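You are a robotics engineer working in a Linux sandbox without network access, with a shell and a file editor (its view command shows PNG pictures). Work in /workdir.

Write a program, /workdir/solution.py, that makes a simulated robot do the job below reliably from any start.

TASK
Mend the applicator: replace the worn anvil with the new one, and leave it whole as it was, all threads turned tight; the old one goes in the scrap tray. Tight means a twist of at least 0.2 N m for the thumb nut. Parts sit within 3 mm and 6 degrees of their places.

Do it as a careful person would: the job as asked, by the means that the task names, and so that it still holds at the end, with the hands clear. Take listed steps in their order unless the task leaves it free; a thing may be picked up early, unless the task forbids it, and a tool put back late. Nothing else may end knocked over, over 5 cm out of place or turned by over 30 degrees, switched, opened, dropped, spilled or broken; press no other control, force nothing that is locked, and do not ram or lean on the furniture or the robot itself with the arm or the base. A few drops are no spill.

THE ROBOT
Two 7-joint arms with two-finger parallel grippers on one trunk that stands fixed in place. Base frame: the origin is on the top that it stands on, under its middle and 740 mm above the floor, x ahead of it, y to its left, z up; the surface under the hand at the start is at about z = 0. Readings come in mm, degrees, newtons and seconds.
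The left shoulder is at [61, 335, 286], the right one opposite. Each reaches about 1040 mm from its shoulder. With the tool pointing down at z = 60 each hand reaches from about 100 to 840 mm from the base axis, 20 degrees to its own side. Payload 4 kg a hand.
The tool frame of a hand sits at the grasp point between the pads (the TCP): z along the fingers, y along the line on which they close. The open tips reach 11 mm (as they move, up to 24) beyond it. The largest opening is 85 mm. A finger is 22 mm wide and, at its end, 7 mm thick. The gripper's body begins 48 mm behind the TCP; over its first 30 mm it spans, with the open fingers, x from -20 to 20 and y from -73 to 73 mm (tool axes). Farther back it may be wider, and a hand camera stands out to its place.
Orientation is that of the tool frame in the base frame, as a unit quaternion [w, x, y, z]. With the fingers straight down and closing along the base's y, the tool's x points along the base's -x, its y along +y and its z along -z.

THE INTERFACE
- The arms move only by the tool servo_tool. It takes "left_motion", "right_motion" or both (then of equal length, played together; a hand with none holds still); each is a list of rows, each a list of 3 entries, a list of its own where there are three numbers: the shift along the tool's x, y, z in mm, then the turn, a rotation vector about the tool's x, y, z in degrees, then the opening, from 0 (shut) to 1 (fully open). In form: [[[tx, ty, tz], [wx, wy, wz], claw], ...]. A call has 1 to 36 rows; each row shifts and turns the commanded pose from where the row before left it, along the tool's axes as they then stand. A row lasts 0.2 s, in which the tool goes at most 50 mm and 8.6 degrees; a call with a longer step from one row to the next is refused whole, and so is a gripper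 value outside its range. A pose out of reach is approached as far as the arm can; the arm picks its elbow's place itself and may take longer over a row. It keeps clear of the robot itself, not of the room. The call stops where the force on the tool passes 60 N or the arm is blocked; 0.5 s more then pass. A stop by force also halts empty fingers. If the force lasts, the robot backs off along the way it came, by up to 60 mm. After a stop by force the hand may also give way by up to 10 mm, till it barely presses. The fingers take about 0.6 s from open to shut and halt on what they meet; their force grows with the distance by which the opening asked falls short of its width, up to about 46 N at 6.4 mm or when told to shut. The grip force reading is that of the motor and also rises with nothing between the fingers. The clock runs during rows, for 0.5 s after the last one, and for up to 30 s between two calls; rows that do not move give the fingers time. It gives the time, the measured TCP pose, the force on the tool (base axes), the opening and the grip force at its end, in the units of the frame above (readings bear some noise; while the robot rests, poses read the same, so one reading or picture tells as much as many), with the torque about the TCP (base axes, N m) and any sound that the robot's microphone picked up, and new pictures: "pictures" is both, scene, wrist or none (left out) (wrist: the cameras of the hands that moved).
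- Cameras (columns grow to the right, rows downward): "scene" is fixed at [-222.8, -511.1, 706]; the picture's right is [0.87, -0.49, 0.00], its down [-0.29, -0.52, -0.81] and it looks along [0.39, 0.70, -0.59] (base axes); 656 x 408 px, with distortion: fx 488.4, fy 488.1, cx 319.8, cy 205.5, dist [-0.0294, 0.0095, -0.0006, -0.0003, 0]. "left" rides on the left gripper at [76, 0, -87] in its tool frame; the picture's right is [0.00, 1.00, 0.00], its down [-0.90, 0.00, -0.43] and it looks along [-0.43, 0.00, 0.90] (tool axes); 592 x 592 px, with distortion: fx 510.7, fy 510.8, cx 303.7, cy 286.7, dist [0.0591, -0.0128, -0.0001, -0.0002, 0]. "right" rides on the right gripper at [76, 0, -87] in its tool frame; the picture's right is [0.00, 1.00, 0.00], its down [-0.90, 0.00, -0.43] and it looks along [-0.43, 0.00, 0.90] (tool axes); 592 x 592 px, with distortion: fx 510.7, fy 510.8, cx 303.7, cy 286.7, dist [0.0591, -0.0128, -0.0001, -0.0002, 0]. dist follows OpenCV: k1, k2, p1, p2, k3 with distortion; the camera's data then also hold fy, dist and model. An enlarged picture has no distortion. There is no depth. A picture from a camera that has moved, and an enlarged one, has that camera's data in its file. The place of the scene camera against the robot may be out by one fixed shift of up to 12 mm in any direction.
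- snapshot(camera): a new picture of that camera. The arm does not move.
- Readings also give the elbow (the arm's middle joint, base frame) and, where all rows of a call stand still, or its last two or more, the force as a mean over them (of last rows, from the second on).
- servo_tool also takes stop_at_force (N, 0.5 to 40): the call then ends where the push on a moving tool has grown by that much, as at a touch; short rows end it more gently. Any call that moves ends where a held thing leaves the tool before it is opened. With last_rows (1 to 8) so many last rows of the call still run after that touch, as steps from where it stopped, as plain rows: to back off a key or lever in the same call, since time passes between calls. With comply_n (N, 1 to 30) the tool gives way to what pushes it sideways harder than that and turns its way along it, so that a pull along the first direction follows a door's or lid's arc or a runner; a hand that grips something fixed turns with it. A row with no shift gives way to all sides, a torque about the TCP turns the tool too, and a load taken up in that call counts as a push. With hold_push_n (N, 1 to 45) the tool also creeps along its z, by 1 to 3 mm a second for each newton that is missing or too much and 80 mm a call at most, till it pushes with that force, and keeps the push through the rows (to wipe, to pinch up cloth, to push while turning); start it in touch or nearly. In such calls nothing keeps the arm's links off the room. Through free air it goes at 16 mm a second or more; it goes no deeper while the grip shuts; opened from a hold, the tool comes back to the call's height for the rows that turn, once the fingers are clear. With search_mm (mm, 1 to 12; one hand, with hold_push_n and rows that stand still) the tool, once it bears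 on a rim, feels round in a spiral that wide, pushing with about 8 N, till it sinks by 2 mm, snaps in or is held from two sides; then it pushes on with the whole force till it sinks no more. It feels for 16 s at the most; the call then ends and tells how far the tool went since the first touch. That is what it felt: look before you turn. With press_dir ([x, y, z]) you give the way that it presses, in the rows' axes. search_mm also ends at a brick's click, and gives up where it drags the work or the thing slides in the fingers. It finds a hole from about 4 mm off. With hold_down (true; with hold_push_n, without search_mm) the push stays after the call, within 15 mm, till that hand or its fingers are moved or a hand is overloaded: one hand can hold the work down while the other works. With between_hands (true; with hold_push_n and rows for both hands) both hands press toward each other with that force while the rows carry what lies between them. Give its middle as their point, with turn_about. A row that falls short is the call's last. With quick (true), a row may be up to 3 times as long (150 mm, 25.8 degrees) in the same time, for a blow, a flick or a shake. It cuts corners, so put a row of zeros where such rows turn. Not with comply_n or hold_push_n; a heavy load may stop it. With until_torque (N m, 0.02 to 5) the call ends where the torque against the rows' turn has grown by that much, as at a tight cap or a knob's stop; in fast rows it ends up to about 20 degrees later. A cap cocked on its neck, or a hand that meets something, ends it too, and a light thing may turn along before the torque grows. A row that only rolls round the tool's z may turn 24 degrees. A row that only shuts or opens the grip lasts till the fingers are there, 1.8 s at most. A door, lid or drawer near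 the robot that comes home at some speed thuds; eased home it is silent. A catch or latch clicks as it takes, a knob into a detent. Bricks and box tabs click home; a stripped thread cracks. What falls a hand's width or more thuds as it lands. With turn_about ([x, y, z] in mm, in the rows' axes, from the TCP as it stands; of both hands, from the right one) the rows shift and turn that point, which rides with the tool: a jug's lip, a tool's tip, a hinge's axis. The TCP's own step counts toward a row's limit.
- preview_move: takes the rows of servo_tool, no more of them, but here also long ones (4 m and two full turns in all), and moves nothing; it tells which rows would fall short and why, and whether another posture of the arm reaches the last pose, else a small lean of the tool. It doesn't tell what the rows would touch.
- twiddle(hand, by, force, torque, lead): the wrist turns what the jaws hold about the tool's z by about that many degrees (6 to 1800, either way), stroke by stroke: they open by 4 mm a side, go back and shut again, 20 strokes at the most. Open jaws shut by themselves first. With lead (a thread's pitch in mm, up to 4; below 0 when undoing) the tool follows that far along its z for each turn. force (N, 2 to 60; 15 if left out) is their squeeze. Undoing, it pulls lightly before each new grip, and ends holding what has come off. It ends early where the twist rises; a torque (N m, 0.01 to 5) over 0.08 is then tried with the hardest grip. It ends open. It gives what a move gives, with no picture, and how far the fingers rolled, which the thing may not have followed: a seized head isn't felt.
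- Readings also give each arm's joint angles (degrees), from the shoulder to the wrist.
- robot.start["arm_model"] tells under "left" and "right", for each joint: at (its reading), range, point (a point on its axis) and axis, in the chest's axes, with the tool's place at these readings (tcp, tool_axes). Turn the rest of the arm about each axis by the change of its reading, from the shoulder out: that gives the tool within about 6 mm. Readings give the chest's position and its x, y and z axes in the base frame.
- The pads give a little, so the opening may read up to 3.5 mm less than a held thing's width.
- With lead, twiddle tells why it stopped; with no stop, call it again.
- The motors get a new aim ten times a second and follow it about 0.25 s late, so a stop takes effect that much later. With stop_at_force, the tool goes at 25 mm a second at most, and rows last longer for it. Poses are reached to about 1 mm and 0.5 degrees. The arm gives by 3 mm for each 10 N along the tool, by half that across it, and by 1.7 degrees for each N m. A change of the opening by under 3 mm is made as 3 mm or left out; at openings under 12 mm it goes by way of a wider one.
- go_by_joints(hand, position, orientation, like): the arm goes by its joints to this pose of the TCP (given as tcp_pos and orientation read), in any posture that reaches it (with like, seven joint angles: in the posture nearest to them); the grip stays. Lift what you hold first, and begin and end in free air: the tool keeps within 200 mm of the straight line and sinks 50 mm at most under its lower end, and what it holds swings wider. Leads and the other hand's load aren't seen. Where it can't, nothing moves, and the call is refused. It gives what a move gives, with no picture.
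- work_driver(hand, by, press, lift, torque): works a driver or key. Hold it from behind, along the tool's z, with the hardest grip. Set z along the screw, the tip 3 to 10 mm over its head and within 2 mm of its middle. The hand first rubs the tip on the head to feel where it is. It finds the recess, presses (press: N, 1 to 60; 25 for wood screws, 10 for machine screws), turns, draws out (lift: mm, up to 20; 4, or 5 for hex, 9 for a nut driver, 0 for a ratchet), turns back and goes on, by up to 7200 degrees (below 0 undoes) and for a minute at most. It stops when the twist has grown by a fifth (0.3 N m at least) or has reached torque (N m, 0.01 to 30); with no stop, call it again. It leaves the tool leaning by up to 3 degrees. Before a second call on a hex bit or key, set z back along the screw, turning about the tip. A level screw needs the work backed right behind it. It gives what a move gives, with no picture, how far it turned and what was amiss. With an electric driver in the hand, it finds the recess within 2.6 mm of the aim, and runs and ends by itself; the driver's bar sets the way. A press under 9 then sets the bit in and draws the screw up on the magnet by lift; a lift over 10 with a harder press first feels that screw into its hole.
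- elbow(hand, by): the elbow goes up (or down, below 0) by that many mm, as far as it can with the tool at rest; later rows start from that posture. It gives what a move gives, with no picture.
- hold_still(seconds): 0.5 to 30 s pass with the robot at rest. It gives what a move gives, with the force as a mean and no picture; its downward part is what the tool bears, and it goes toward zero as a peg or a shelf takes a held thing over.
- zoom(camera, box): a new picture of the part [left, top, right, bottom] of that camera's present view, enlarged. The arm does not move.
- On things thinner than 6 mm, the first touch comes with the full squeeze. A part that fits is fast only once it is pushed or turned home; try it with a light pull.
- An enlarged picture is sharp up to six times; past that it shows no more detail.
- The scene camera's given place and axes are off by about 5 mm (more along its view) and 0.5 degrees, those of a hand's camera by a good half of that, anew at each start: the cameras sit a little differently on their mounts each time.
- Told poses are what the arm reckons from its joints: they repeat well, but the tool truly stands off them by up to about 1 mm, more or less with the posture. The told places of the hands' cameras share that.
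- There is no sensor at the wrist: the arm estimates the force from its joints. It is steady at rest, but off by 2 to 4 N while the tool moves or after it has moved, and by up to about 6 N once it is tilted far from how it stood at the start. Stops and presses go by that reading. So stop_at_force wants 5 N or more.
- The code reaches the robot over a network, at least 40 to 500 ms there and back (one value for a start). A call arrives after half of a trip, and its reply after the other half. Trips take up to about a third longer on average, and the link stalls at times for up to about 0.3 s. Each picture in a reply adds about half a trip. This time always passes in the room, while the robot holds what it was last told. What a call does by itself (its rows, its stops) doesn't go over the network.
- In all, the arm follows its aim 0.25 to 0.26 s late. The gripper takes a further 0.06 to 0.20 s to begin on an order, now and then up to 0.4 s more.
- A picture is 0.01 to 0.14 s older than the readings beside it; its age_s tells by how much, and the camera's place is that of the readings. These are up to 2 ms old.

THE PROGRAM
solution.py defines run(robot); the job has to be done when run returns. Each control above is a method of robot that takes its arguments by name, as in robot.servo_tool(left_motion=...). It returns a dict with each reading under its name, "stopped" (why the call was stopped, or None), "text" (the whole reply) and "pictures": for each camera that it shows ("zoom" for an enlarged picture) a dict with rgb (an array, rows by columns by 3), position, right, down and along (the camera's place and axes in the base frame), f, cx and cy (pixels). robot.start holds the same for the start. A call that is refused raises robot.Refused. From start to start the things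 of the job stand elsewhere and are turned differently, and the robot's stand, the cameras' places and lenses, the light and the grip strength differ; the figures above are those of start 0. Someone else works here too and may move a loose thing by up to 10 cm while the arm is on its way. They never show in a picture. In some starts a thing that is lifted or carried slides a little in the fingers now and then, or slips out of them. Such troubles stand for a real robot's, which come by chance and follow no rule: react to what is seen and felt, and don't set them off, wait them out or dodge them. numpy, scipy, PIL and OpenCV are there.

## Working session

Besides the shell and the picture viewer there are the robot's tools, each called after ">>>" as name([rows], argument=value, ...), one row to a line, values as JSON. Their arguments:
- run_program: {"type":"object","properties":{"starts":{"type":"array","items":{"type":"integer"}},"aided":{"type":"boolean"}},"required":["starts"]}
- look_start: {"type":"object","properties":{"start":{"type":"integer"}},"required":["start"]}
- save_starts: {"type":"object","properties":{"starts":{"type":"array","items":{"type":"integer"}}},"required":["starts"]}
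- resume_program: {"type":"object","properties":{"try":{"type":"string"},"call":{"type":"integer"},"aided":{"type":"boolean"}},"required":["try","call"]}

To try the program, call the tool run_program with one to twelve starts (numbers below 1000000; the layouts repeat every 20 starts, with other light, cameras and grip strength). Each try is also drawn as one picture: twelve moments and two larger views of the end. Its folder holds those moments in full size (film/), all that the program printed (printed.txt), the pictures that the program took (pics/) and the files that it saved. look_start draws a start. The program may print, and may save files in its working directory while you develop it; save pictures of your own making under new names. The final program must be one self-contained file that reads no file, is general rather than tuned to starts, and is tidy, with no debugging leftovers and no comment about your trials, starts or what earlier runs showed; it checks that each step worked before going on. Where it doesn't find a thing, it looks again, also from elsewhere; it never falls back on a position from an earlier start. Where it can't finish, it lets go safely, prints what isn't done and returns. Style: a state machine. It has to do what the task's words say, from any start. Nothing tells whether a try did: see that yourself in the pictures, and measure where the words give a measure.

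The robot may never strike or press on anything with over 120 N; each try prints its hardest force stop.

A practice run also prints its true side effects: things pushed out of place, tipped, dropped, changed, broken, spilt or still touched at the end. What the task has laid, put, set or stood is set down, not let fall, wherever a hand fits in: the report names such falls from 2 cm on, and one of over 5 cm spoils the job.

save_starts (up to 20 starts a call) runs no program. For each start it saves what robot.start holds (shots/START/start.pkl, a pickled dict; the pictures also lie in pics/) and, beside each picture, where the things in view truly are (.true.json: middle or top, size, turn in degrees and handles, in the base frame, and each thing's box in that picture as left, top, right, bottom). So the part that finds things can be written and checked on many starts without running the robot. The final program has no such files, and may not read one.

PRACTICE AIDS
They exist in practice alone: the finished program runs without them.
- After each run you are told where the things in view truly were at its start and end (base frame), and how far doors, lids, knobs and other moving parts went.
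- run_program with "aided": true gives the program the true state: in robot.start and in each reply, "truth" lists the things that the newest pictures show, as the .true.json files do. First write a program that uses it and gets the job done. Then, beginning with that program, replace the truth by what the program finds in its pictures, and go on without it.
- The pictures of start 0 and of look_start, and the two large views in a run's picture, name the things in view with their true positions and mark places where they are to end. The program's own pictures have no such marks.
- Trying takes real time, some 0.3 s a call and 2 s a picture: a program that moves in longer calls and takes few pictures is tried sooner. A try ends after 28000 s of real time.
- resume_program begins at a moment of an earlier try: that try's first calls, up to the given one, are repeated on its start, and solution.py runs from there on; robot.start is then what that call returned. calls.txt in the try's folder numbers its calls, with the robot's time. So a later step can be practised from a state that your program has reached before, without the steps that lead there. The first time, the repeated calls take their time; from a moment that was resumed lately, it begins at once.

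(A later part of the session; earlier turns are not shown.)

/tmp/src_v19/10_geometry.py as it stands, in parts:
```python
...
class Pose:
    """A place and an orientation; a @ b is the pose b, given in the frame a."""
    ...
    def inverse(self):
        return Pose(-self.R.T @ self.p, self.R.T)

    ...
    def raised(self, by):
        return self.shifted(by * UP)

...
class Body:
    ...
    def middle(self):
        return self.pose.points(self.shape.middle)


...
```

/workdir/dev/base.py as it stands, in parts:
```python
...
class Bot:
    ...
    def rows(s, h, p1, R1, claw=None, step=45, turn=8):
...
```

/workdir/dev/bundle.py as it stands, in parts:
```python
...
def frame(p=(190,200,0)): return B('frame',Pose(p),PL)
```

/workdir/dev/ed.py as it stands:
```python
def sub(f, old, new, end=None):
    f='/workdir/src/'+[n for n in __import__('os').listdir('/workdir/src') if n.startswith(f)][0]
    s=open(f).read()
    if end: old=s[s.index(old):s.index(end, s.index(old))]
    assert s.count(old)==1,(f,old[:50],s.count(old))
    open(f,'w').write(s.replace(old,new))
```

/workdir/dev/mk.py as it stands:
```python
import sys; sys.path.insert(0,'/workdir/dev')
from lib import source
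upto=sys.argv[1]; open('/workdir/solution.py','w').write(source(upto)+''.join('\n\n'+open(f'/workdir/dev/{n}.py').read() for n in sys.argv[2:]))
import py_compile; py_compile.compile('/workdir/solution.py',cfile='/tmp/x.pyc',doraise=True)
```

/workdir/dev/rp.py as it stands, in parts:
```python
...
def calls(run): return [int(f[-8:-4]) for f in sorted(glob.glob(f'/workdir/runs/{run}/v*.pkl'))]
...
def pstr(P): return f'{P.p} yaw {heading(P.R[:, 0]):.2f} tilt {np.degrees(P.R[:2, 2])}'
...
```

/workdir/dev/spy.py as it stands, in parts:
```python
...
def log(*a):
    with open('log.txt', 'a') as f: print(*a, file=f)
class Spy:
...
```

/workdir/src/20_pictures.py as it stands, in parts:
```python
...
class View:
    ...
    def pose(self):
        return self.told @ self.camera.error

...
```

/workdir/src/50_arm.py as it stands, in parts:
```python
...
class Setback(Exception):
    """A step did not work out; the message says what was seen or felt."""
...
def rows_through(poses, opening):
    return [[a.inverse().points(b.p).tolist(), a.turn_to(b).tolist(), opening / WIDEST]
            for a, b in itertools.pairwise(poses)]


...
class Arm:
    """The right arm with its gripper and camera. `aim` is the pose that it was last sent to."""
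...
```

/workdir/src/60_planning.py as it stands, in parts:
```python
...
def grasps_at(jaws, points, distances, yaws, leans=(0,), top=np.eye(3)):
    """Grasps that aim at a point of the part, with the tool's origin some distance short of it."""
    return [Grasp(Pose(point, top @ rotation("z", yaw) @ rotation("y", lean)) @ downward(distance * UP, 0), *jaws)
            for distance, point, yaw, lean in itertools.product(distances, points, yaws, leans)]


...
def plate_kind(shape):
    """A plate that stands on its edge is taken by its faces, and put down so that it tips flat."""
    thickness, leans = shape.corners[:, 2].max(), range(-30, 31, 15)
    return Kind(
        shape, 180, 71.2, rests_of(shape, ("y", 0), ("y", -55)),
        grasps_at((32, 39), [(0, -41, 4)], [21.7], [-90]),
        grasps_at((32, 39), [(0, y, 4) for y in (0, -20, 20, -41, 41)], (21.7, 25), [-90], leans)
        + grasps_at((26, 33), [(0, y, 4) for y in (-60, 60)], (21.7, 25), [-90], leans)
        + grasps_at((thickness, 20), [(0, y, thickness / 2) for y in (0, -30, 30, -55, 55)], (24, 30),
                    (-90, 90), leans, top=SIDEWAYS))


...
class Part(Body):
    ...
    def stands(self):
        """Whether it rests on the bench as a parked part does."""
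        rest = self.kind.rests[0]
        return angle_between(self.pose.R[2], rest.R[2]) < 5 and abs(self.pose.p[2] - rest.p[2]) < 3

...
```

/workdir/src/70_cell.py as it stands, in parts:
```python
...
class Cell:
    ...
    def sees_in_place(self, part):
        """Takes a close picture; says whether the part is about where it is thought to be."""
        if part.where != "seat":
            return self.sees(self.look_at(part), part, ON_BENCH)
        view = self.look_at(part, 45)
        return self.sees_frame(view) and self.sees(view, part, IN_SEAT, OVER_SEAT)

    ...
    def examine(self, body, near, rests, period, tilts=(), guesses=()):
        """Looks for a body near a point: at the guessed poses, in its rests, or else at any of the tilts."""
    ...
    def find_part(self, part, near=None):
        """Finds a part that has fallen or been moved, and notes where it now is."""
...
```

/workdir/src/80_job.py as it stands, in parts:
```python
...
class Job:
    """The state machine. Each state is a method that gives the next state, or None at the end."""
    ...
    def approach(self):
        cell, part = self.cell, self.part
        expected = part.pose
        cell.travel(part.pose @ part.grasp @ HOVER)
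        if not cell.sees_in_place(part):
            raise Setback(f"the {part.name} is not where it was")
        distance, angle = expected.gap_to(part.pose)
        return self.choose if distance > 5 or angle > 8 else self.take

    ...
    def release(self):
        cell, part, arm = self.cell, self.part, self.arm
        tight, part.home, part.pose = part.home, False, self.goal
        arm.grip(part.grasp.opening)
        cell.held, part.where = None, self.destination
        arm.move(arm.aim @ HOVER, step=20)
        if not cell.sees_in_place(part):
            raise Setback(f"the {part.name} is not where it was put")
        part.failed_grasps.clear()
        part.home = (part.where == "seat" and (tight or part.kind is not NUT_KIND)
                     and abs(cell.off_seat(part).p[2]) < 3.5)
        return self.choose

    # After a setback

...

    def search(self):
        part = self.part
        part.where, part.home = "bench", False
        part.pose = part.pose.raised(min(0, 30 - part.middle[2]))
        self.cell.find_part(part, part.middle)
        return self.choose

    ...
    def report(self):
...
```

```bash
cd /workdir; grep -h "SETBACK" runs/023_*/log.txt | grep -v "on purpose" | sed -E 's/[0-9]+/N/g' | sort | uniq -c | sort -rn | cut -c1-150; for r in 81 91 99; do grep -m1 -B9 "fingers closed to 0" runs/023_start$r/log.txt | sed -E 's/ +/ /g; s/ j \[.*\] e \[[^]]*\]//' | cut -c1-170; done
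```

```text
     27 !! SETBACK plan no grasp of the ram has room
     26 !! SETBACK search the ram is not to be found
      8 !! SETBACK plan no grasp of the far nut has room
      6 !! SETBACK lift stopped in row N (right hand): the held thing left the tool; the commanded pose is now the measured one
      4 !! SETBACK search the worn anvil is not to be found
      4 !! SETBACK search the new anvil is not to be found
      4 !! SETBACK plan no grasp of the near nut has room
      4 !! SETBACK plan no grasp of the guide has room
      4 !! SETBACK carry the hand cannot bring the keeper to the bench
      4 !! SETBACK carry stopped in row N (right hand): the held thing left the tool; the commanded pose is now the measured one
      3 !! SETBACK recover stopped in row N (right hand): the held thing left the tool; the commanded pose is now the measured one
      3 !! SETBACK lift the fingers closed to N mm on the keeper
      3 !! SETBACK lift the fingers closed to N mm on the guide
      1 !! SETBACK unscrew the far nut does not come off
      1 !! SETBACK search stopped in row N (right hand): the arm was blocked (upper arm on something outside); the commanded pose is now the measured 
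      1 !! SETBACK release the keeper is not where it was put
      1 !! SETBACK plan no grasp of the worn anvil has room
      1 !! SETBACK lift the guide is held fast
      1 !! SETBACK approach the tool fell short by N mm and N degrees
      1 !! SETBACK approach the new anvil is not where it was
 fit GUIDE sup 0.32 moved [0.86, 1.27, 0.05] [-0.0, -0.0, 0.15] -> [ 446.7 -212.6 13.1] yaw -19.01 tilt [-44.4 15.3]
 agree 0.78
== take guide -> bench (call 463, real 2349)
 TRUE [447.0, -218.0, 4.0] -19.0 180 mine [ 443.6 -211.5 15.4]
 #464 t1012 servo3 [ 471.3 -221.3 58. 11.3 32.9 -109.2] F [-0.3 -1.3 1.9] Tz -0.34 w 20.5 0.0 
 #465 t1015 servo6 {'stop_at_force': 12} [ 457.7 -216.3 36.5 11.4 32.8 -109.2] F [ 1.1 -2.5 6. ] Tz -0.14 w 20.5 0.0 
== lift guide -> bench (call 465, real 2354)
 TRUE [447.0, -218.0, 4.0] -19.0 180 mine [ 443.6 -211.5 15.4]
 #466 t1016 servo1 [ 456. -216.3 34.4 11.4 32.8 -109.2] F [ 0.5 -1.7 1.9] Tz -0.25 w 0.0 36.4 
!! SETBACK lift the fingers closed to 0 mm on the guide
 fit GUIDE sup 0.32 moved [-0.86, -1.07, 0.2] [0.0, -0.0, 0.13] -> [ 503.7 -166.4 13.3] yaw 0.08 tilt [-46.9 -0.1]
 agree 0.83
== take guide -> bench (call 306, real 1600)
 TRUE [505.0, -164.0, 4.0] 0.0 0 mine [ 500.4 -166.4 15.6]
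 #307 t652 servo3 [ 529.6 -165.9 58.4 0.2 35.1 -90.1] F [-0.5 1.8 -0.3] Tz 0.19 w 20.4 0.1 
 #308 t654 servo6 {'stop_at_force': 12} [ 514.1 -166.1 36.6 0.1 35. -90.1] F [2.2 2.8 3.6] Tz 0.36 w 20.4 0.1 
== lift guide -> bench (call 308, real 1605)
 TRUE [505.0, -164.0, 4.0] 0.0 0 mine [ 500.4 -166.4 15.6]
 #309 t655 servo1 [ 513.9 -166. 35.2 0.1 35. -90.1] F [1. 2. 1.9] Tz 0.31 w 0.0 34.3 
!! SETBACK lift the fingers closed to 0 mm on the guide
 fit KEEPER sup 0.63 moved [1.25, -0.6, 0.52] [-0.0, -0.0, 0.04] -> [ 265.6 -120.1 0.9] yaw 40.12 tilt [ 0. -0.]
 agree 0.98
== take keeper -> bench (call 695, real 2661)
 TRUE [266.0, -120.0, 5.0] -140.0 0 mine [ 265.6 -120.1 5.9]
 #696 t1079 servo3 [ 321.7 -186.3 50.4 22.8 19.2 -49.6] F [-0.7 0.6 -0.4] Tz 0.17 w 33.2 0.0 
 #697 t1081 servo6 {'stop_at_force': 12} [ 312.8 -176.1 26.3 22.8 19.2 -49.7] F [ 0.3 -0.3 -0.8] Tz 0.12 w 33.2 0.1 
== lift keeper -> bench (call 697, real 2667)
 TRUE [266.0, -120.0, 5.0] -140.0 0 mine [ 265.6 -120.1 5.9]
 #698 t1082 servo1 [ 315.4 -177.4 31.8 22.9 19. -49.8] F [ 2. -6.1 19. ] Tz -0.14 w 0.0 32.2 
!! SETBACK lift the fingers closed to 0 mm on the keeper
```

```bash
cd /workdir/dev; export OMP_NUM_THREADS=1; cat > /tmp/e3.py <<'E'
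from ed import sub
sub('60','''        + grasps_at((26, 33), [(0, y, 4) for y in (-60, 60)], (21.7, 25), [-90], leans)
''','')
sub('80','''        if not cell.sees_in_place(part):
            raise Setback(f"the {part.name} is not where it was put")
        part.failed_grasps.clear()
''','''        part.failed_grasps.clear()
        if part.where == "bench" and (part.grasp.rough or not part.stands()):
            return self.search
        if not cell.sees_in_place(part):
            raise Setback(f"the {part.name} is not where it was put")
''')
sub('80','''    def search(self):
        part = self.part
''','''    def search(self):
        """Finds where the part has come to rest, and the tray if the part may have struck it."""
        cell, part = self.cell, self.part
        if np.linalg.norm((part.middle - cell.tray.middle)[:2]) < cell.tray.shape.radius + part.shape.radius:
            cell.examine(cell.tray, cell.tray.middle, [Pose()], 180, guesses=[cell.tray.pose])
''')
sub('80','''        part.where, part.home = "bench", False
        part.pose = part.pose.raised(min(0, 30 - part.middle[2]))
        self.cell.find_part(part, part.middle)
''','''        cell.find_part(part, part.middle)
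''')
sub('80','''        if np.linalg.norm((part.middle - cell.tray.middle)[:2])''','''        part.where, part.home, part.pose = "bench", False, part.pose.raised(min(0, 30 - part.middle[2]))
        if np.linalg.norm((part.middle - cell.tray.middle)[:2])''')
E
PYTHONPATH=. python /tmp/e3.py
cat > x_drop2.py <<'E'
# ---- dev only: lets parts go soon after they are lifted, to test the recovery
DROPPED, RNG, NOW = set(), np.random.default_rng(), {}
MOST_SETBACKS = 45
_carry, _lift, _send = Job.carry, Job.lift, Arm.send
def lift(job):
    key = job.part.name, job.destination, job.cell.parts['worn anvil'].where == 'tray'
    NOW['when'] = None
    if key not in DROPPED and RNG.random() < P_DROP: NOW['when'] = 'lift' if RNG.random() < 0.5 else 'carry'
    DROPPED.add(key); NOW['job'] = job; NOW['drop'] = NOW['when'] == 'lift'; NOW['left'] = None
    try: return _lift(job)
    finally: NOW['drop'] = False
def carry(job):
    NOW['drop'] = NOW.pop('when', None) == 'carry'; NOW['left'] = int(RNG.integers(1, 9))
    try: return _carry(job)
    finally: NOW['drop'] = False
def send(arm, rows, **stops):
    if NOW.get('drop') and len(rows) > 2:
        k = int(RNG.integers(len(rows) // 2, len(rows))) if NOW['left'] is None else NOW['left']
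        if k < len(rows):
            NOW['drop'] = False; o = min(1, (NOW['job'].part.grasp.width + 10) / 85)
            _send(arm, rows[:k] + [[a, b, o] for a, b, _ in rows[k:k + 3]]); _send(arm, rows_through([arm.aim, arm.aim.raised(20), arm.aim.raised(40)], o * 85)); _send(arm, rows_through([arm.aim, arm.aim], 0))
            log(f'!! DROP {NOW["job"].part.name} at row {k} of {len(rows)}'); raise Setback('dropped on purpose')
        NOW['left'] -= len(rows)
    return _send(arm, rows, **stops)
Job.carry, Job.lift, Arm.send = carry, lift, send
def run(robot):
    job = Job(Spy(robot)); state, last = job.prepare, []
    while state:
        try: state = state()
        except (Setback, robot.Refused) as trouble:
            print(f"{state.__name__}: {trouble}") if 'purpose' not in str(trouble) else None; last.append((state.__name__, str(trouble), job.part and job.part.name))
            if len(last) > 30 or len(last) > 2 and len(set(last[-3:])) == 1: return job.report()
            state = job.recover
P_DROP = 0.5
E
cat p1.py | head -50; (python p1.py 20 21 22 23 24 25 26 27 28 29 > /tmp/p1a.txt 2>&1 &) ; python p1.py 30 31 32 33 34 35 36 37 38 39 > /tmp/p1b.txt 2>&1; sleep 20; cut -c1-200 /tmp/p1a.txt /tmp/p1b.txt | head -50
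```

```text
import sys; sys.path.insert(0,'/workdir/dev')
import c1, time
from c1 import truth_scene, view_of, dirname
from lib import *
G=load(); globals().update({k:v for k,v in G.items() if not k.startswith('__')})
class FakeArm:
    def __init__(s): s.aim=downward((200,60,340),-90); s.opening=85
    def reaches(s,poses): return True
def scene(s):
    T=truth_scene(s); job=Job.__new__(Job); job.arm=FakeArm(); c=job.cell=Cell(job.arm); cam=c1.Camera()
    V=[view_of(f'{dirname(s)}/{n}',cam) for n in('sC','sA','sB') if glob.glob(f'/workdir/runs/{dirname(s)}/{n}.pkl')]; cam.balance(V); c.ground=c1.Ground(V)
    P=lambda b:Pose(b.pose.p,b.pose.R)
    c.frame=Body(FRAME,P(T[0])); c.tray=Body(TRAY,P(T[8])); c.nest=Body(NEST,P(T[0])); c.fixtures=[TRUNK,Body(LEAFLET,P(T[9])),c.frame,c.nest,c.tray]; job.moves=0; job.part=None
    for n in KINDS:
        p=c.parts[n]=Part(n,Pose(),'seat'); p.pose=c.frame.pose@p.seat
    c.parts['new anvil'].pose=P(T[10]); c.parts['new anvil'].where='bench'; c.parts['new anvil'].home=False
    return job
def draw(job,label):
    c=job.cell; h=Room(c.bodies()).footprints()*40.; im=np.full((*h.shape,3),255,np.uint8); im[~c.ground.bare]=(200,200,255); im[h>0]=np.clip(220-h[h>0,None]*1.5,0,255)
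    for n,p in c.parts.items():
        if p.where!='seat':
            r,k=cells_of(p.pose.points(p.shape.outline)); im[r,k]={'ram':(255,0,0),'guide':(0,160,255),'keeper':(0,0,0),'new anvil':(0,200,0),'worn anvil':(0,0,255)}.get(n,(200,0,200))
    im=im[50:230,80:330][::-1,::-1].copy(); im=cv2.resize(im,None,fx=1.5,fy=1.5,interpolation=cv2.INTER_NEAREST); cv2.putText(im,label,(3,14),0,.5,(0,0,200),1); return im
if __name__=='__main__':
  for s in map(int,sys.argv[1:]):
    job=scene(s); c=job.cell; out=[]; lv=[]; t0=time.time(); im=None
    try:
        job.arm.opening=30; job.part=c.parts['new anvil']; c.plan(job.part,'seat') and c.awaited.add(job.part)
        for k in range(20):
            if job.choose()==job.finish: break
            want=job.destination; job.plan(); p=job.part; c.awaited.discard(p); tool=p.pose@p.grasp; job.arm.aim=tool
            c.held,c.hold,p.where=p,p.grasp.inverse(),'hand'; job.arm.aim=tool.raised(50); goal=c.place_for(p,p.grasp,job.destination,p.kind.rests[0],4) or c.place_for(p,p.grasp,job.destination,p.kind.rests[0],0)
            r=c.route(goal.raised(40)@p.grasp); assert r,'route'; lv.append(int(max(q.points(c.hold.points(p.shape.outline))[:,2].min() for q in r)))
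            p.pose,p.where,c.held=goal,job.destination,None; p.home=p.where=='seat'; job.arm.aim=goal@p.grasp@HOVER
            if 'anvil' in p.name: a,b=coordinates(tool),coordinates(goal@p.grasp); out.append(f'{p.name[:3]}>{job.destination} lean{np.hypot(*a[3:5]):.0f} y{a[5]:.0f}>{b[5]:.0f}')
            if p.where=='tray': im=draw(job,str(s%20))
    except (Setback,AssertionError) as e: out.append('FAIL '+job.part.name+' '+str(e))
    cv2.imwrite(f'/tmp/plan{s%20:02d}.png',draw(job,str(s%20)) if im is None else im); print(s%20,'%.0fs'%(time.time()-t0),lv,'; '.join(out),flush=True)
0 6s [120, 108, 108, 119, 119, 120, 120, 119, 119, 120, 98, 120] wor>tray lean15 y-0>-180; new>seat lean15 y-158>-0
1 6s [120, 120, 120, 119, 119, 120, 120, 119, 119, 120, 120, 120] wor>tray lean15 y-0>-180; new>seat lean0 y-112>-0
2 5s [120, 108, 108, 119, 119, 120, 120, 119, 119, 120, 98, 120] wor>tray lean15 y-0>-180; new>seat lean0 y-180>-0
3 6s [165, 108, 120, 119, 119, 120, 120, 119, 119, 120, 98, 165] wor>tray lean15 y0>-120; new>seat lean0 y-194>-0
4 5s [120, 108, 108, 119, 119, 120, 120, 119, 119, 120, 98, 120] wor>tray lean15 y-0>-180; new>seat lean0 y-172>-0
5 6s [120, 120, 120, 119, 119, 120, 120, 119, 119, 120, 120, 120] wor>tray lean15 y-0>-180; new>seat lean15 y21>-0
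6 6s [120, 108, 120, 119, 119, 120, 120, 120, 119, 119, 120, 98, 120] wor>tray lean15 y0>-120; new>bench lean0 y-163>-195; new>seat lean0 y-285>-0
7 7s [120, 108, 120, 119, 119, 120, 120, 119, 119, 120, 98, 120] wor>tray lean22 y-0>-120; new>seat lean0 y-199>0
8 6s [120, 120, 120, 119, 119, 120, 80, 119, 119, 120, 120, 120] wor>tray lean15 y-0>-180; new>seat lean0 y14>-0
9 5s [120, 108, 108, 119, 119, 120, 120, 119, 119, 120, 98, 120] wor>tray lean15 y-0>-180; new>seat lean0 y-133>-0
10 6s [120, 120, 120, 119, 119, 120, 80, 119, 119, 120, 120, 120] wor>tray lean15 y0>-120; new>seat lean0 y-131>-0
11 6s [120, 120, 120, 119, 119, 120, 80, 119, 119, 120, 120, 120] wor>tray lean15 y0>-135; new>seat lean0 y-159>0
12 5s [120, 108, 108, 119, 119, 120, 120, 119, 119, 120, 98, 120] wor>tray lean15 y-0>-180; new>seat lean0 y-159>-0
13 7s [165, 165, 120, 119, 119, 120, 120, 119, 119, 120, 165, 165] wor>tray lean15 y0>-120; new>seat lean0 y-197>-0
14 6s [120, 108, 108, 119, 119, 120, 120, 119, 119, 120, 98, 120] wor>tray lean15 y-0>-180; new>seat lean15 y63>-0
15 5s [120, 108, 108, 119, 119, 120, 80, 119, 119, 120, 98, 120] wor>tray lean15 y0>-135; new>seat lean0 y9>0
16 6s [120, 120, 108, 119, 119, 120, 80, 120, 119, 119, 120, 120, 120] wor>tray lean15 y0>-135; new>bench lean0 y-171>-240; new>seat lean0 y-150>0
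17 6s [120, 108, 120, 119, 119, 120, 120, 119, 119, 120, 98, 120] wor>tray lean15 y0>-120; new>seat lean22 y46>-180
18 6s [120, 108, 108, 119, 119, 120, 120, 119, 119, 120, 98, 120] wor>tray lean15 y-0>-180; new>seat lean0 y-102>-0
19 6s [120, 108, 120, 119, 119, 120, 80, 119, 119, 120, 120, 120] wor>tray lean15 y-0>-180; new>seat lean0 y14>-0
```

```bash
cd /workdir; python dev/mk.py 99 spy dbg x_drop2
```

```text
(no output)
```

>>> run_program(starts=[100,103,105,106,108,109,111,113,114,116,117,118], aided=true)

```text
start 100: the program ran to its end; ended at 1046 s after 550 calls; force stops 0; side effects: ap worn is still touched; picture: runs/024_start100/film.png
truly, at the start (base frame, mm): anvil keeper middle [168.0, 200.0, 45.0], turned -90.0 degrees; terminal guide middle [168.0, 200.0, 54.0], turned -90.0 degrees; applicator ram middle [197.0, 200.0, 92.0], turned -90.0 degrees; thumb nut middle [168.0, 254.0, 68.0], turned -90.0 degrees; thumb nut middle [168.0, 146.0, 68.0], turned -90.0 degrees; worn anvil middle [168.0, 200.0, 50.0], turned -90.0 degrees; scrap tray top [170.0, -120.0, 6.0], turned -90.0 degrees; leaflet middle [485.0, 89.0, 133.0], turned -81.0 degrees; applicator frame middle [190.0, 200.0, 53.0], turned -90.0 degrees; scrap tray middle [170.0, -120.0, 20.0], turned -90.0 degrees
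truly, at the end (base frame, mm): anvil keeper middle [466.0, -256.0, 5.0], turned -106.0 degrees; terminal guide middle [300.0, -73.0, 4.0], turned -75.0 degrees; worn anvil middle [125.0, 235.0, 25.0], turned 90.0 degrees; scrap tray top [170.0, -121.0, 6.0], turned -90.0 degrees; applicator frame middle [190.0, 200.0, 53.0], turned -90.0 degrees; scrap tray middle [170.0, -121.0, 20.0], turned -90.0 degrees; leaflet middle [485.0, 89.0, 133.0], turned -81.0 degrees
lift: the fingers closed to 24 mm on the worn anvil
lift: the fingers closed to 24 mm on the worn anvil
lift: the fingers closed to 24 mm on the worn anvil
Not done: the worn anvil is not in the scrap tray; the new anvil is not fitted; the keeper is not fitted; the guide is not fitted; the far nut is not fitted; the near nut is not fitted; the ram is not fitted.

start 103: the program ran to its end; ended at 769 s after 440 calls; force stops 0; side effects: none; picture: runs/024_start103/film.png
truly, at the start (base frame, mm): new anvil middle [98.0, -27.0, 22.0], turned -104.0 degrees; anvil keeper middle [118.0, 150.0, 45.0], turned -90.0 degrees; terminal guide middle [118.0, 150.0, 54.0], turned -90.0 degrees; applicator ram middle [147.0, 150.0, 92.0], turned -90.0 degrees; thumb nut middle [118.0, 96.0, 68.0], turned -90.0 degrees; worn anvil middle [118.0, 150.0, 50.0], turned -90.0 degrees; scrap tray top [120.0, -170.0, 6.0], turned -90.0 degrees; leaflet middle [348.0, 21.0, 133.0], turned -97.0 degrees; applicator frame middle [140.0, 150.0, 53.0], turned -90.0 degrees
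truly, at the end (base frame, mm): new anvil middle [99.0, -27.0, 22.0], turned -105.0 degrees; anvil keeper middle [118.0, 150.0, 45.0], turned -90.0 degrees; terminal guide middle [142.0, 149.0, 40.0], turned -89.0 degrees; worn anvil middle [118.0, 150.0, 50.0], turned -90.0 degrees; scrap tray top [120.0, -170.0, 6.0], turned -90.0 degrees; applicator frame middle [140.0, 150.0, 53.0], turned -90.0 degrees; leaflet middle [348.0, 21.0, 133.0], turned -97.0 degrees; scrap tray middle [120.0, -170.0, 20.0], turned -90.0 degrees
plan: no grasp of the guide has room
plan: no grasp of the guide has room
plan: no grasp of the guide has room
Not done: the worn anvil is not in the scrap tray; the new anvil is not fitted; the guide is not fitted; the far nut is not fitted; the near nut is not fitted; the ram is not fitted.

start 105: the program ran to its end; ended at 1766 s after 1012 calls; force stops 0; side effects: none; picture: runs/024_start105/film.png
truly, at the start (base frame, mm): new anvil middle [12.0, 255.0, 22.0], turned -69.0 degrees; anvil keeper middle [168.0, 200.0, 45.0], turned -90.0 degrees; terminal guide middle [168.0, 200.0, 54.0], turned -90.0 degrees; applicator ram middle [197.0, 200.0, 92.0], turned -90.0 degrees; thumb nut middle [168.0, 254.0, 68.0], turned -90.0 degrees; thumb nut middle [168.0, 146.0, 68.0], turned -90.0 degrees; worn anvil middle [168.0, 200.0, 50.0], turned -90.0 degrees; scrap tray top [170.0, -120.0, 6.0], turned -90.0 degrees; leaflet middle [436.0, 186.0, 133.0], turned -101.0 degrees; applicator frame middle [190.0, 200.0, 53.0], turned -90.0 degrees; scrap tray middle [170.0, -120.0, 20.0], turned -90.0 degrees
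truly, at the end (base frame, mm): new anvil middle [168.0, 200.0, 50.0], turned 90.0 degrees; anvil keeper middle [168.0, 200.0, 45.0], turned -90.0 degrees; terminal guide middle [168.0, 200.0, 54.0], turned -90.0 degrees; applicator ram middle [197.0, 200.0, 92.0], turned -90.0 degrees; thumb nut middle [168.0, 254.0, 68.0], turned -91.0 degrees; thumb nut middle [168.0, 146.0, 68.0], turned -172.0 degrees; worn anvil middle [171.0, -121.0, 28.0], turned 89.0 degrees; scrap tray top [170.0, -120.0, 6.0], turned -90.0 degrees; applicator frame middle [190.0, 200.0, 53.0], turned -90.0 degrees; leaflet middle [436.0, 186.0, 133.0], turned -101.0 degrees; scrap tray middle [170.0, -120.0, 20.0], turned -90.0 degrees
Done: the new anvil is in, both nuts are tight and the worn anvil is in the scrap tray.

start 106: the program ran to its end; ended at 1070 s after 588 calls; force stops 0; side effects: none; picture: runs/024_start106/film.png
truly, at the start (base frame, mm): new anvil middle [107.0, 6.0, 22.0], turned 17.0 degrees; anvil keeper middle [118.0, 150.0, 45.0], turned -90.0 degrees; terminal guide middle [118.0, 150.0, 54.0], turned -90.0 degrees; applicator ram middle [147.0, 150.0, 92.0], turned -90.0 degrees; thumb nut middle [118.0, 204.0, 68.0], turned -90.0 degrees; thumb nut middle [118.0, 96.0, 68.0], turned -90.0 degrees; worn anvil middle [118.0, 150.0, 50.0], turned -90.0 degrees; scrap tray top [120.0, -170.0, 6.0], turned -90.0 degrees; leaflet middle [444.0, 212.0, 133.0], turned -99.0 degrees
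truly, at the end (base frame, mm): new anvil middle [107.0, 6.0, 22.0], turned 17.0 degrees; anvil keeper middle [142.0, 119.0, 40.0], turned -89.0 degrees; terminal guide middle [286.0, -105.0, 4.0], turned -105.0 degrees; applicator ram middle [375.0, -163.0, 32.0], turned -121.0 degrees; thumb nut middle [451.0, -135.0, 11.0], turned -73.0 degrees; thumb nut middle [346.0, -225.0, 11.0], turned -65.0 degrees; worn anvil middle [118.0, 150.0, 50.0], turned -90.0 degrees; scrap tray top [120.0, -170.0, 6.0], turned -90.0 degrees; applicator frame middle [140.0, 150.0, 53.0], turned -90.0 degrees; scrap tray middle [120.0, -170.0, 20.0], turned -90.0 degrees; leaflet middle [444.0, 212.0, 133.0], turned -99.0 degrees
plan: no grasp of the keeper has room
search: the keeper is not to be found
plan: no grasp of the keeper has room
search: the keeper is not to be found
plan: no grasp of the keeper has room
search: the keeper is not to be found
search: the keeper is not to be found
search: the keeper is not to be found
Not done: the worn anvil is not in the scrap tray; the new anvil is not fitted; the keeper is not fitted; the guide is not fitted; the far nut is not fitted; the near nut is not fitted; the ram is not fitted.

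start 108: the program ran to its end; ended at 1411 s after 841 calls; force stops 0; side effects: none; picture: runs/024_start108/film.png
truly, at the start (base frame, mm): new anvil middle [88.0, 181.0, 22.0], turned -76.0 degrees; anvil keeper middle [168.0, 200.0, 45.0], turned -90.0 degrees; terminal guide middle [168.0, 200.0, 54.0], turned -90.0 degrees; applicator ram middle [197.0, 200.0, 92.0], turned -90.0 degrees; thumb nut middle [168.0, 254.0, 68.0], turned -90.0 degrees; thumb nut middle [168.0, 146.0, 68.0], turned -90.0 degrees; worn anvil middle [168.0, 200.0, 50.0], turned -90.0 degrees; scrap tray top [170.0, -120.0, 6.0], turned -90.0 degrees; leaflet middle [413.0, 109.0, 133.0], turned -94.0 degrees; applicator frame middle [190.0, 200.0, 53.0], turned -90.0 degrees; scrap tray middle [170.0, -120.0, 20.0], turned -90.0 degrees
truly, at the end (base frame, mm): new anvil middle [168.0, 200.0, 50.0], turned -90.0 degrees; anvil keeper middle [168.0, 200.0, 45.0], turned -90.0 degrees; terminal guide middle [168.0, 200.0, 54.0], turned -90.0 degrees; applicator ram middle [197.0, 200.0, 92.0], turned -90.0 degrees; thumb nut middle [168.0, 254.0, 68.0], turned 5.0 degrees; thumb nut middle [168.0, 146.0, 68.0], turned -94.0 degrees; worn anvil middle [179.0, -108.0, 28.0], turned 75.0 degrees; scrap tray top [170.0, -120.0, 6.0], turned -90.0 degrees; leaflet middle [413.0, 109.0, 133.0], turned -94.0 degrees; applicator frame middle [190.0, 200.0, 53.0], turned -90.0 degrees; scrap tray middle [170.0, -120.0, 20.0], turned -90.0 degrees
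approach: the guide is not where it was
Done: the new anvil is in, both nuts are tight and the worn anvil is in the scrap tray.

start 109: the program ran to its end; ended at 1499 s after 873 calls; force stops 0; side effects: none; picture: runs/024_start109/film.png
truly, at the start (base frame, mm): new anvil middle [62.0, 157.0, 22.0], turned -43.0 degrees; anvil keeper middle [168.0, 200.0, 45.0], turned -90.0 degrees; terminal guide middle [168.0, 200.0, 54.0], turned -90.0 degrees; applicator ram middle [197.0, 200.0, 92.0], turned -90.0 degrees; thumb nut middle [168.0, 254.0, 68.0], turned -90.0 degrees; thumb nut middle [168.0, 146.0, 68.0], turned -90.0 degrees; worn anvil middle [168.0, 200.0, 50.0], turned -90.0 degrees; scrap tray top [170.0, -120.0, 6.0], turned -90.0 degrees; leaflet middle [494.0, 332.0, 133.0], turned -98.0 degrees; applicator frame middle [190.0, 200.0, 53.0], turned -90.0 degrees; scrap tray middle [170.0, -120.0, 20.0], turned -90.0 degrees
truly, at the end (base frame, mm): new anvil middle [168.0, 200.0, 50.0], turned 90.0 degrees; anvil keeper middle [168.0, 200.0, 45.0], turned -91.0 degrees; terminal guide middle [168.0, 200.0, 54.0], turned -91.0 degrees; applicator ram middle [197.0, 200.0, 92.0], turned -90.0 degrees; thumb nut middle [168.0, 254.0, 68.0], turned -44.0 degrees; thumb nut middle [168.0, 146.0, 68.0], turned -98.0 degrees; worn anvil middle [169.0, -119.0, 28.0], turned 90.0 degrees; scrap tray top [169.0, -120.0, 6.0], turned -90.0 degrees; applicator frame middle [190.0, 200.0, 53.0], turned -90.0 degrees; scrap tray middle [169.0, -120.0, 20.0], turned -90.0 degrees
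lift: the fingers closed to 0 mm on the keeper
Done: the new anvil is in, both nuts are tight and the worn anvil is in the scrap tray.

start 111: the program ran to its end; ended at 781 s after 414 calls; force stops 0; side effects: none; picture: runs/024_start111/film.png
truly, at the start (base frame, mm): anvil keeper middle [168.0, 150.0, 45.0], turned -90.0 degrees; terminal guide middle [168.0, 150.0, 54.0], turned -90.0 degrees; applicator ram middle [197.0, 150.0, 92.0], turned -90.0 degrees; thumb nut middle [168.0, 204.0, 68.0], turned -90.0 degrees; thumb nut middle [168.0, 96.0, 68.0], turned -90.0 degrees; worn anvil middle [168.0, 150.0, 50.0], turned -90.0 degrees; scrap tray top [170.0, -170.0, 6.0], turned -90.0 degrees; leaflet middle [393.0, 187.0, 133.0], turned -93.0 degrees; applicator frame middle [190.0, 150.0, 53.0], turned -90.0 degrees; scrap tray middle [170.0, -170.0, 20.0], turned -90.0 degrees
truly, at the end (base frame, mm): new anvil middle [73.0, 79.0, 22.0], turned -69.0 degrees; anvil keeper middle [466.0, -151.0, 5.0], turned -90.0 degrees; terminal guide middle [253.0, -145.0, 4.0], turned -90.0 degrees; applicator ram middle [375.0, -210.0, 32.0], turned -135.0 degrees; thumb nut middle [316.0, -135.0, 11.0], turned -65.0 degrees; thumb nut middle [390.0, -136.0, 11.0], turned -63.0 degrees; worn anvil middle [172.0, 161.0, 47.0], turned -4.0 degrees; scrap tray top [170.0, -170.0, 6.0], turned -90.0 degrees; applicator frame middle [190.0, 150.0, 53.0], turned -90.0 degrees; leaflet middle [393.0, 187.0, 133.0], turned -93.0 degrees; scrap tray middle [170.0, -170.0, 20.0], turned -90.0 degrees
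plan: no grasp of the worn anvil has room
plan: no grasp of the worn anvil has room
plan: no grasp of the worn anvil has room
Not done: the worn anvil is not in the scrap tray; the new anvil is not fitted; the keeper is not fitted; the guide is not fitted; the far nut is not fitted; the near nut is not fitted; the ram is not fitted.

start 113: the program ran to its end; ended at 1026 s after 479 calls; force stops 0; side effects: none; picture: runs/024_start113/film.png
truly, at the start (base frame, mm): new anvil middle [38.0, 177.0, 22.0], turned 73.0 degrees; anvil keeper middle [118.0, 150.0, 45.0], turned -90.0 degrees; terminal guide middle [118.0, 150.0, 54.0], turned -90.0 degrees; applicator ram middle [147.0, 150.0, 92.0], turned -90.0 degrees; thumb nut middle [118.0, 96.0, 68.0], turned -90.0 degrees; worn anvil middle [118.0, 150.0, 50.0], turned -90.0 degrees; scrap tray top [120.0, -170.0, 6.0], turned -90.0 degrees; leaflet middle [390.0, 65.0, 133.0], turned -104.0 degrees; applicator frame middle [140.0, 150.0, 53.0], turned -90.0 degrees; scrap tray middle [120.0, -170.0, 20.0], turned -90.0 degrees
truly, at the end (base frame, mm): new anvil middle [38.0, 177.0, 22.0], turned 73.0 degrees; anvil keeper middle [180.0, -13.0, 5.0], turned 0.0 degrees; applicator ram middle [525.0, -209.0, 32.0], turned 179.0 degrees; worn anvil middle [118.0, 139.0, 47.0], turned -91.0 degrees; scrap tray top [120.0, -170.0, 6.0], turned -90.0 degrees; applicator frame middle [140.0, 150.0, 53.0], turned -90.0 degrees; leaflet middle [390.0, 65.0, 133.0], turned -104.0 degrees; scrap tray middle [120.0, -170.0, 20.0], turned -90.0 degrees
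search: the ram is not to be found
search: the tool fell short by 11 mm and 2 degrees
plan: no grasp of the worn anvil has room
plan: no grasp of the worn anvil has room
plan: no grasp of the worn anvil has room
Not done: the worn anvil is not in the scrap tray; the new anvil is not fitted; the keeper is not fitted; the guide is not fitted; the far nut is not fitted; the near nut is not fitted; the ram is not fitted.

start 114: the program ran to its end; ended at 1539 s after 835 calls; force stops 0; side effects: none; picture: runs/024_start114/film.png
truly, at the start (base frame, mm): new anvil middle [40.0, 240.0, 22.0], turned -27.0 degrees; anvil keeper middle [168.0, 200.0, 45.0], turned -90.0 degrees; terminal guide middle [168.0, 200.0, 54.0], turned -90.0 degrees; applicator ram middle [197.0, 200.0, 92.0], turned -90.0 degrees; thumb nut middle [168.0, 254.0, 68.0], turned -90.0 degrees; thumb nut middle [168.0, 146.0, 68.0], turned -90.0 degrees; worn anvil middle [168.0, 200.0, 50.0], turned -90.0 degrees; leaflet middle [432.0, 70.0, 133.0], turned -77.0 degrees; applicator frame middle [190.0, 200.0, 53.0], turned -90.0 degrees; scrap tray middle [170.0, -120.0, 20.0], turned -90.0 degrees
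truly, at the end (base frame, mm): new anvil middle [168.0, 200.0, 50.0], turned -90.0 degrees; anvil keeper middle [168.0, 199.0, 45.0], turned -90.0 degrees; terminal guide middle [168.0, 200.0, 54.0], turned -90.0 degrees; applicator ram middle [197.0, 200.0, 92.0], turned -90.0 degrees; thumb nut middle [168.0, 254.0, 68.0], turned 133.0 degrees; thumb nut middle [168.0, 146.0, 68.0], turned 25.0 degrees; worn anvil middle [171.0, -120.0, 28.0], turned 90.0 degrees; scrap tray top [170.0, -120.0, 6.0], turned -90.0 degrees; leaflet middle [432.0, 70.0, 133.0], turned -77.0 degrees; applicator frame middle [190.0, 200.0, 53.0], turned -90.0 degrees; scrap tray middle [170.0, -120.0, 20.0], turned -90.0 degrees
unscrew: the tool fell short by 6 mm and 1 degrees
Done: the new anvil is in, both nuts are tight and the worn anvil is in the scrap tray.

start 116: the program ran to its end; ended at 1714 s after 1013 calls; force stops 0; side effects: none; picture: runs/024_start116/film.png
truly, at the start (base frame, mm): new anvil middle [128.0, -3.0, 22.0], turned 9.0 degrees; anvil keeper middle [168.0, 150.0, 45.0], turned -90.0 degrees; terminal guide middle [168.0, 150.0, 54.0], turned -90.0 degrees; applicator ram middle [197.0, 150.0, 92.0], turned -90.0 degrees; thumb nut middle [168.0, 204.0, 68.0], turned -90.0 degrees; thumb nut middle [168.0, 96.0, 68.0], turned -90.0 degrees; worn anvil middle [168.0, 150.0, 50.0], turned -90.0 degrees; scrap tray top [170.0, -170.0, 6.0], turned -90.0 degrees; leaflet middle [452.0, 204.0, 133.0], turned -83.0 degrees; applicator frame middle [190.0, 150.0, 53.0], turned -90.0 degrees; scrap tray middle [170.0, -170.0, 20.0], turned -90.0 degrees
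truly, at the end (base frame, mm): new anvil middle [168.0, 150.0, 50.0], turned 90.0 degrees; anvil keeper middle [168.0, 150.0, 45.0], turned -90.0 degrees; terminal guide middle [168.0, 150.0, 54.0], turned -90.0 degrees; applicator ram middle [197.0, 150.0, 92.0], turned -90.0 degrees; thumb nut middle [168.0, 204.0, 68.0], turned -93.0 degrees; thumb nut middle [168.0, 96.0, 68.0], turned -108.0 degrees; worn anvil middle [181.0, -169.0, 28.0], turned 120.0 degrees; scrap tray top [170.0, -170.0, 6.0], turned -90.0 degrees; applicator frame middle [190.0, 150.0, 53.0], turned -90.0 degrees; leaflet middle [452.0, 204.0, 133.0], turned -83.0 degrees; scrap tray middle [170.0, -170.0, 20.0], turned -90.0 degrees
Done: the new anvil is in, both nuts are tight and the worn anvil is in the scrap tray.

start 117: the program ran to its end; ended at 1585 s after 957 calls; force stops 0; side effects: none; picture: runs/024_start117/film.png
truly, at the start (base frame, mm): new anvil middle [98.0, 9.0, 22.0], turned 136.0 degrees; anvil keeper middle [118.0, 150.0, 45.0], turned -90.0 degrees; terminal guide middle [118.0, 150.0, 54.0], turned -90.0 degrees; applicator ram middle [147.0, 150.0, 92.0], turned -90.0 degrees; thumb nut middle [118.0, 204.0, 68.0], turned -90.0 degrees; thumb nut middle [118.0, 96.0, 68.0], turned -90.0 degrees; worn anvil middle [118.0, 150.0, 50.0], turned -90.0 degrees; scrap tray top [120.0, -170.0, 6.0], turned -90.0 degrees; leaflet middle [336.0, 191.0, 133.0], turned -85.0 degrees; applicator frame middle [140.0, 150.0, 53.0], turned -90.0 degrees; scrap tray middle [120.0, -170.0, 20.0], turned -90.0 degrees
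truly, at the end (base frame, mm): new anvil middle [118.0, 150.0, 50.0], turned -90.0 degrees; anvil keeper middle [118.0, 150.0, 45.0], turned 90.0 degrees; terminal guide middle [118.0, 149.0, 54.0], turned -90.0 degrees; applicator ram middle [147.0, 150.0, 92.0], turned -90.0 degrees; thumb nut middle [118.0, 204.0, 68.0], turned -103.0 degrees; thumb nut middle [118.0, 96.0, 68.0], turned -94.0 degrees; worn anvil middle [120.0, -168.0, 28.0], turned 134.0 degrees; scrap tray top [120.0, -170.0, 6.0], turned -90.0 degrees; leaflet middle [336.0, 191.0, 133.0], turned -85.0 degrees; applicator frame middle [140.0, 150.0, 53.0], turned -90.0 degrees; scrap tray middle [120.0, -170.0, 20.0], turned -90.0 degrees
carry: stopped in row 5 (right hand): the held thing left the tool; the commanded pose is now the measured one
approach: the keeper is not where it was
Done: the new anvil is in, both nuts are tight and the worn anvil is in the scrap tray.

start 118: the program ran to its end; ended at 1921 s after 979 calls; force stops 0; side effects: none; picture: runs/024_start118/film.png
truly, at the start (base frame, mm): new anvil middle [90.0, 79.0, 22.0], turned -12.0 degrees; anvil keeper middle [168.0, 200.0, 45.0], turned -90.0 degrees; terminal guide middle [168.0, 200.0, 54.0], turned -90.0 degrees; applicator ram middle [197.0, 200.0, 92.0], turned -90.0 degrees; thumb nut middle [168.0, 254.0, 68.0], turned -90.0 degrees; thumb nut middle [168.0, 146.0, 68.0], turned -90.0 degrees; worn anvil middle [168.0, 200.0, 50.0], turned -90.0 degrees; scrap tray top [170.0, -120.0, 6.0], turned -90.0 degrees; leaflet middle [380.0, 329.0, 133.0], turned -85.0 degrees; scrap tray middle [170.0, -120.0, 20.0], turned -90.0 degrees; applicator frame middle [190.0,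 200.0, 53.0], turned -90.0 degrees
truly, at the end (base frame, mm): new anvil middle [168.0, 200.0, 50.0], turned 90.0 degrees; anvil keeper middle [168.0, 200.0, 45.0], turned -90.0 degrees; terminal guide middle [168.0, 200.0, 54.0], turned -90.0 degrees; applicator ram middle [198.0, 200.0, 92.0], turned -90.0 degrees; thumb nut middle [168.0, 254.0, 68.0], turned -165.0 degrees; thumb nut middle [168.0, 146.0, 68.0], turned 176.0 degrees; worn anvil middle [170.0, -125.0, 28.0], turned 79.0 degrees; scrap tray top [166.0, -135.0, 6.0], turned -93.0 degrees; applicator frame middle [190.0, 200.0, 53.0], turned -90.0 degrees; scrap tray middle [166.0, -135.0, 20.0], turned -93.0 degrees; leaflet middle [380.0, 329.0, 133.0], turned -85.0 degrees
carry: the tool fell short by 7 mm and 1 degrees
Done: the new anvil is in, both nuts are tight and the worn anvil is in the scrap tray.
```

```bash
cd /workdir; export OMP_NUM_THREADS=1; python dev/sm.py 024 | sed -E 's/\| tight.*nut yaw/|/; s/\[.(heard|right).*//' | cut -c1-330; grep -c "DROP" runs/024_*/log.txt | tr '\n' ' ' | sed 's/runs.024_start//g; s/.log.txt//g'; grep -l leant runs/024*/log.txt; cd dev; python - <<'E'
import sys,subprocess
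from rp import *
args=[]
for r in (100,103,106,111,113):
    run=f'024_start{r}'; k=calls(run); c=state(run,9999); p=c.parts[c.d['part']]; print(r,p.name,pstr(c.frame.pose.inverse()@p.pose),p.where)
    L=open(f'/workdir/runs/{run}/log.txt').read(); import re
    n=int(re.findall(r'== choose .*call (\d+)',L)[-1]); kk=[x for x in k if x<=n][-3:]
    args+=[run]+[f'{x}r' for x in kk[-2:]]
subprocess.run(['python','rp.py',*args])
E
```

```text
start100 r>b !carry@80 !carry@80 S r>b S r>b nn>b !carry@202 !carry@202 S nn>b fn>b g>b !lift@329 !lift@329 S g>b k>b !lift@377 !lift@377 S k>b wa>t !carry@431 !carry@431 S wa>b !lift@457 !lift@457 S wa>b !lift@488 S wa>b !lift@518 S wa>b !lift@549 | [] ins [] elbow -349 
start103 r>b nn>b !carry@133 !carry@133 S nn>b S nn>b S nn>b fn>b g>b !carry@394 !carry@394 S !plan@418 S !plan@429 S !plan@440 | [] ins [] elbow -362 
start105 r>b !lift@76 !lift@76 S r>b nn>b !carry@154 !carry@154 S fn>b !carry@242 !carry@242 S g>b !carry@276 !carry@276 S g>b k>b wa>t na>s !carry@390 !carry@390 S na>b !lift@419 !lift@419 S na>b S na>b na>s k>s g>s fn>s fn>s nn>s !carry@701 !carry@701 S nn>b !lift@731 !lift@731 S nn>b S nn>b S nn>b nn>s nn>s r>s !lift@966 !lif
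start106 r>b nn>b fn>b g>b !lift@210 !lift@210 S g>b k>b !carry@260 !carry@260 S !plan@283 S !search@283 S !plan@365 S !search@365 S !plan@451 S !search@451 S !search@496 S !search@542 | [] ins [] elbow -361 [] 2019s
start108 r>b nn>b fn>b !carry@197 !carry@197 S g>b !lift@240 !lift@240 S g>b k>b wa>t !lift@318 !lift@318 S wa>t na>s k>s g>s !carry@423 !carry@423 S g>s !approach@447 S g>s fn>s !lift@500 !lift@500 S fn>s fn>s nn>s !lift@647 !lift@647 S nn>s nn>s r>s !carry@781 !carry@781 S r>s | ['125.0', '123.0', '95.0', '22.0', '22.0', '-4.0
start109 r>b nn>b fn>b g>b !carry@213 !carry@213 S k>b wa>t na>s k>s !lift@316 S k>s g>s !lift@368 !lift@368 S g>s fn>s !lift@419 !lift@419 S fn>s fn>s nn>s nn>s r>s r>b !lift@676 !lift@676 S r>b S r>b r>s !carry@764 !carry@764 S r>b S r>b r>s | ['76.0', '74.0', '46.0', '19.0', '-8.0'] ins [] elbow -348 
start111 r>b !carry@76 !carry@76 S r>b S r>b nn>b fn>b g>b !carry@278 !carry@278 S k>b !lift@315 !lift@315 S k>b wa>t !carry@370 !carry@370 S !plan@391 S !plan@402 S !plan@414 | [] ins [] elbow -359 
start113 r>b !carry@77 !carry@77 S !search@83 S !search@141 S r>b nn>b fn>b g>b k>b !lift@360 !lift@360 S k>b wa>t !carry@413 !carry@413 S wa>b !lift@438 !lift@438 S !plan@457 S !plan@468 S !plan@479 | [] ins [] elbow -399 
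start114 r>b nn>b !carry@131 !carry@131 S nn>b S nn>b fn>b !unscrew@219 S fn>b !carry@295 !carry@295 S g>b !carry@340 !carry@340 S k>b wa>t na>s !lift@432 !lift@432 S na>s k>s g>b g>s fn>s !lift@569 !lift@569 S fn>s fn>s nn>s nn>s r>s | ['-111.0', '-107.0', '-137.0', '144.0', '115.0'] ins ['keeper:2'] elbow -355 
start116 r>b !lift@73 !lift@73 S r>b nn>b fn>b g>b k>b wa>t !carry@265 !carry@265 S wa>b !lift@296 !lift@296 S wa>b wa>t na>b !carry@394 !carry@394 S na>b S na>b S na>b na>s k>s !lift@560 !lift@560 S k>s g>s !carry@613 !carry@613 S g>s fn>s fn>s nn>s !lift@766 !lift@766 S nn>s nn>s r>s !carry@901 !carry@901 S r>b !carry@934 !car
start117 r>b !lift@72 !lift@72 S r>b nn>b fn>b g>b k>b !carry@266 !carry@266 S wa>t !lift@309 !lift@309 S wa>t !carry@344 S wa>b S wa>b wa>t na>s k>s !approach@492 S k>s g>s !carry@557 !carry@557 S g>s fn>s fn>s nn>s nn>s r>s !lift@845 !lift@845 S r>b S r>b r>s | ['17.0', '-13.0', '25.0', '-4.0'] ins ['guide:2'] elbow -367 
start118 r>b nn>b !carry@126 !carry@126 S nn>b fn>b !carry@242 !carry@242 S fn>b g>b !lift@305 !lift@305 S g>b k>b !carry@357 !carry@357 S k>b !carry@392 S wa>t !carry@440 !carry@440 S wa>b S wa>b wa>t na>s k>s g>s fn>s fn>s nn>s nn>s r>s !carry@872 !carry@872 S r>b S r>b r>s | ['-48.0', '-76.0', '-68.0', '-94.0'] ins ['keeper:2
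100:6 103:2 105:9 106:2 108:7 109:5 111:4 113:4 114:5 116:9 117:5 118:6 100 worn anvil [-47.82  35.88  36.75] yaw -1.14 tilt [-47.3    0.11] bench
103 guide [ 5.28 -0.65 38.96] yaw 81.56 tilt [-57.29  -0.74] bench
106 keeper [-148.71 -155.93   31.43] yaw 73.24 tilt [-42.79  28.12] bench
111 worn anvil [-19.52 -10.42  45.74] yaw 6.38 tilt [ 4.28 57.1 ] bench
113 worn anvil [-22.95   8.14  36.35] yaw -2.48 tilt [ -0.55 -51.49] bench
```

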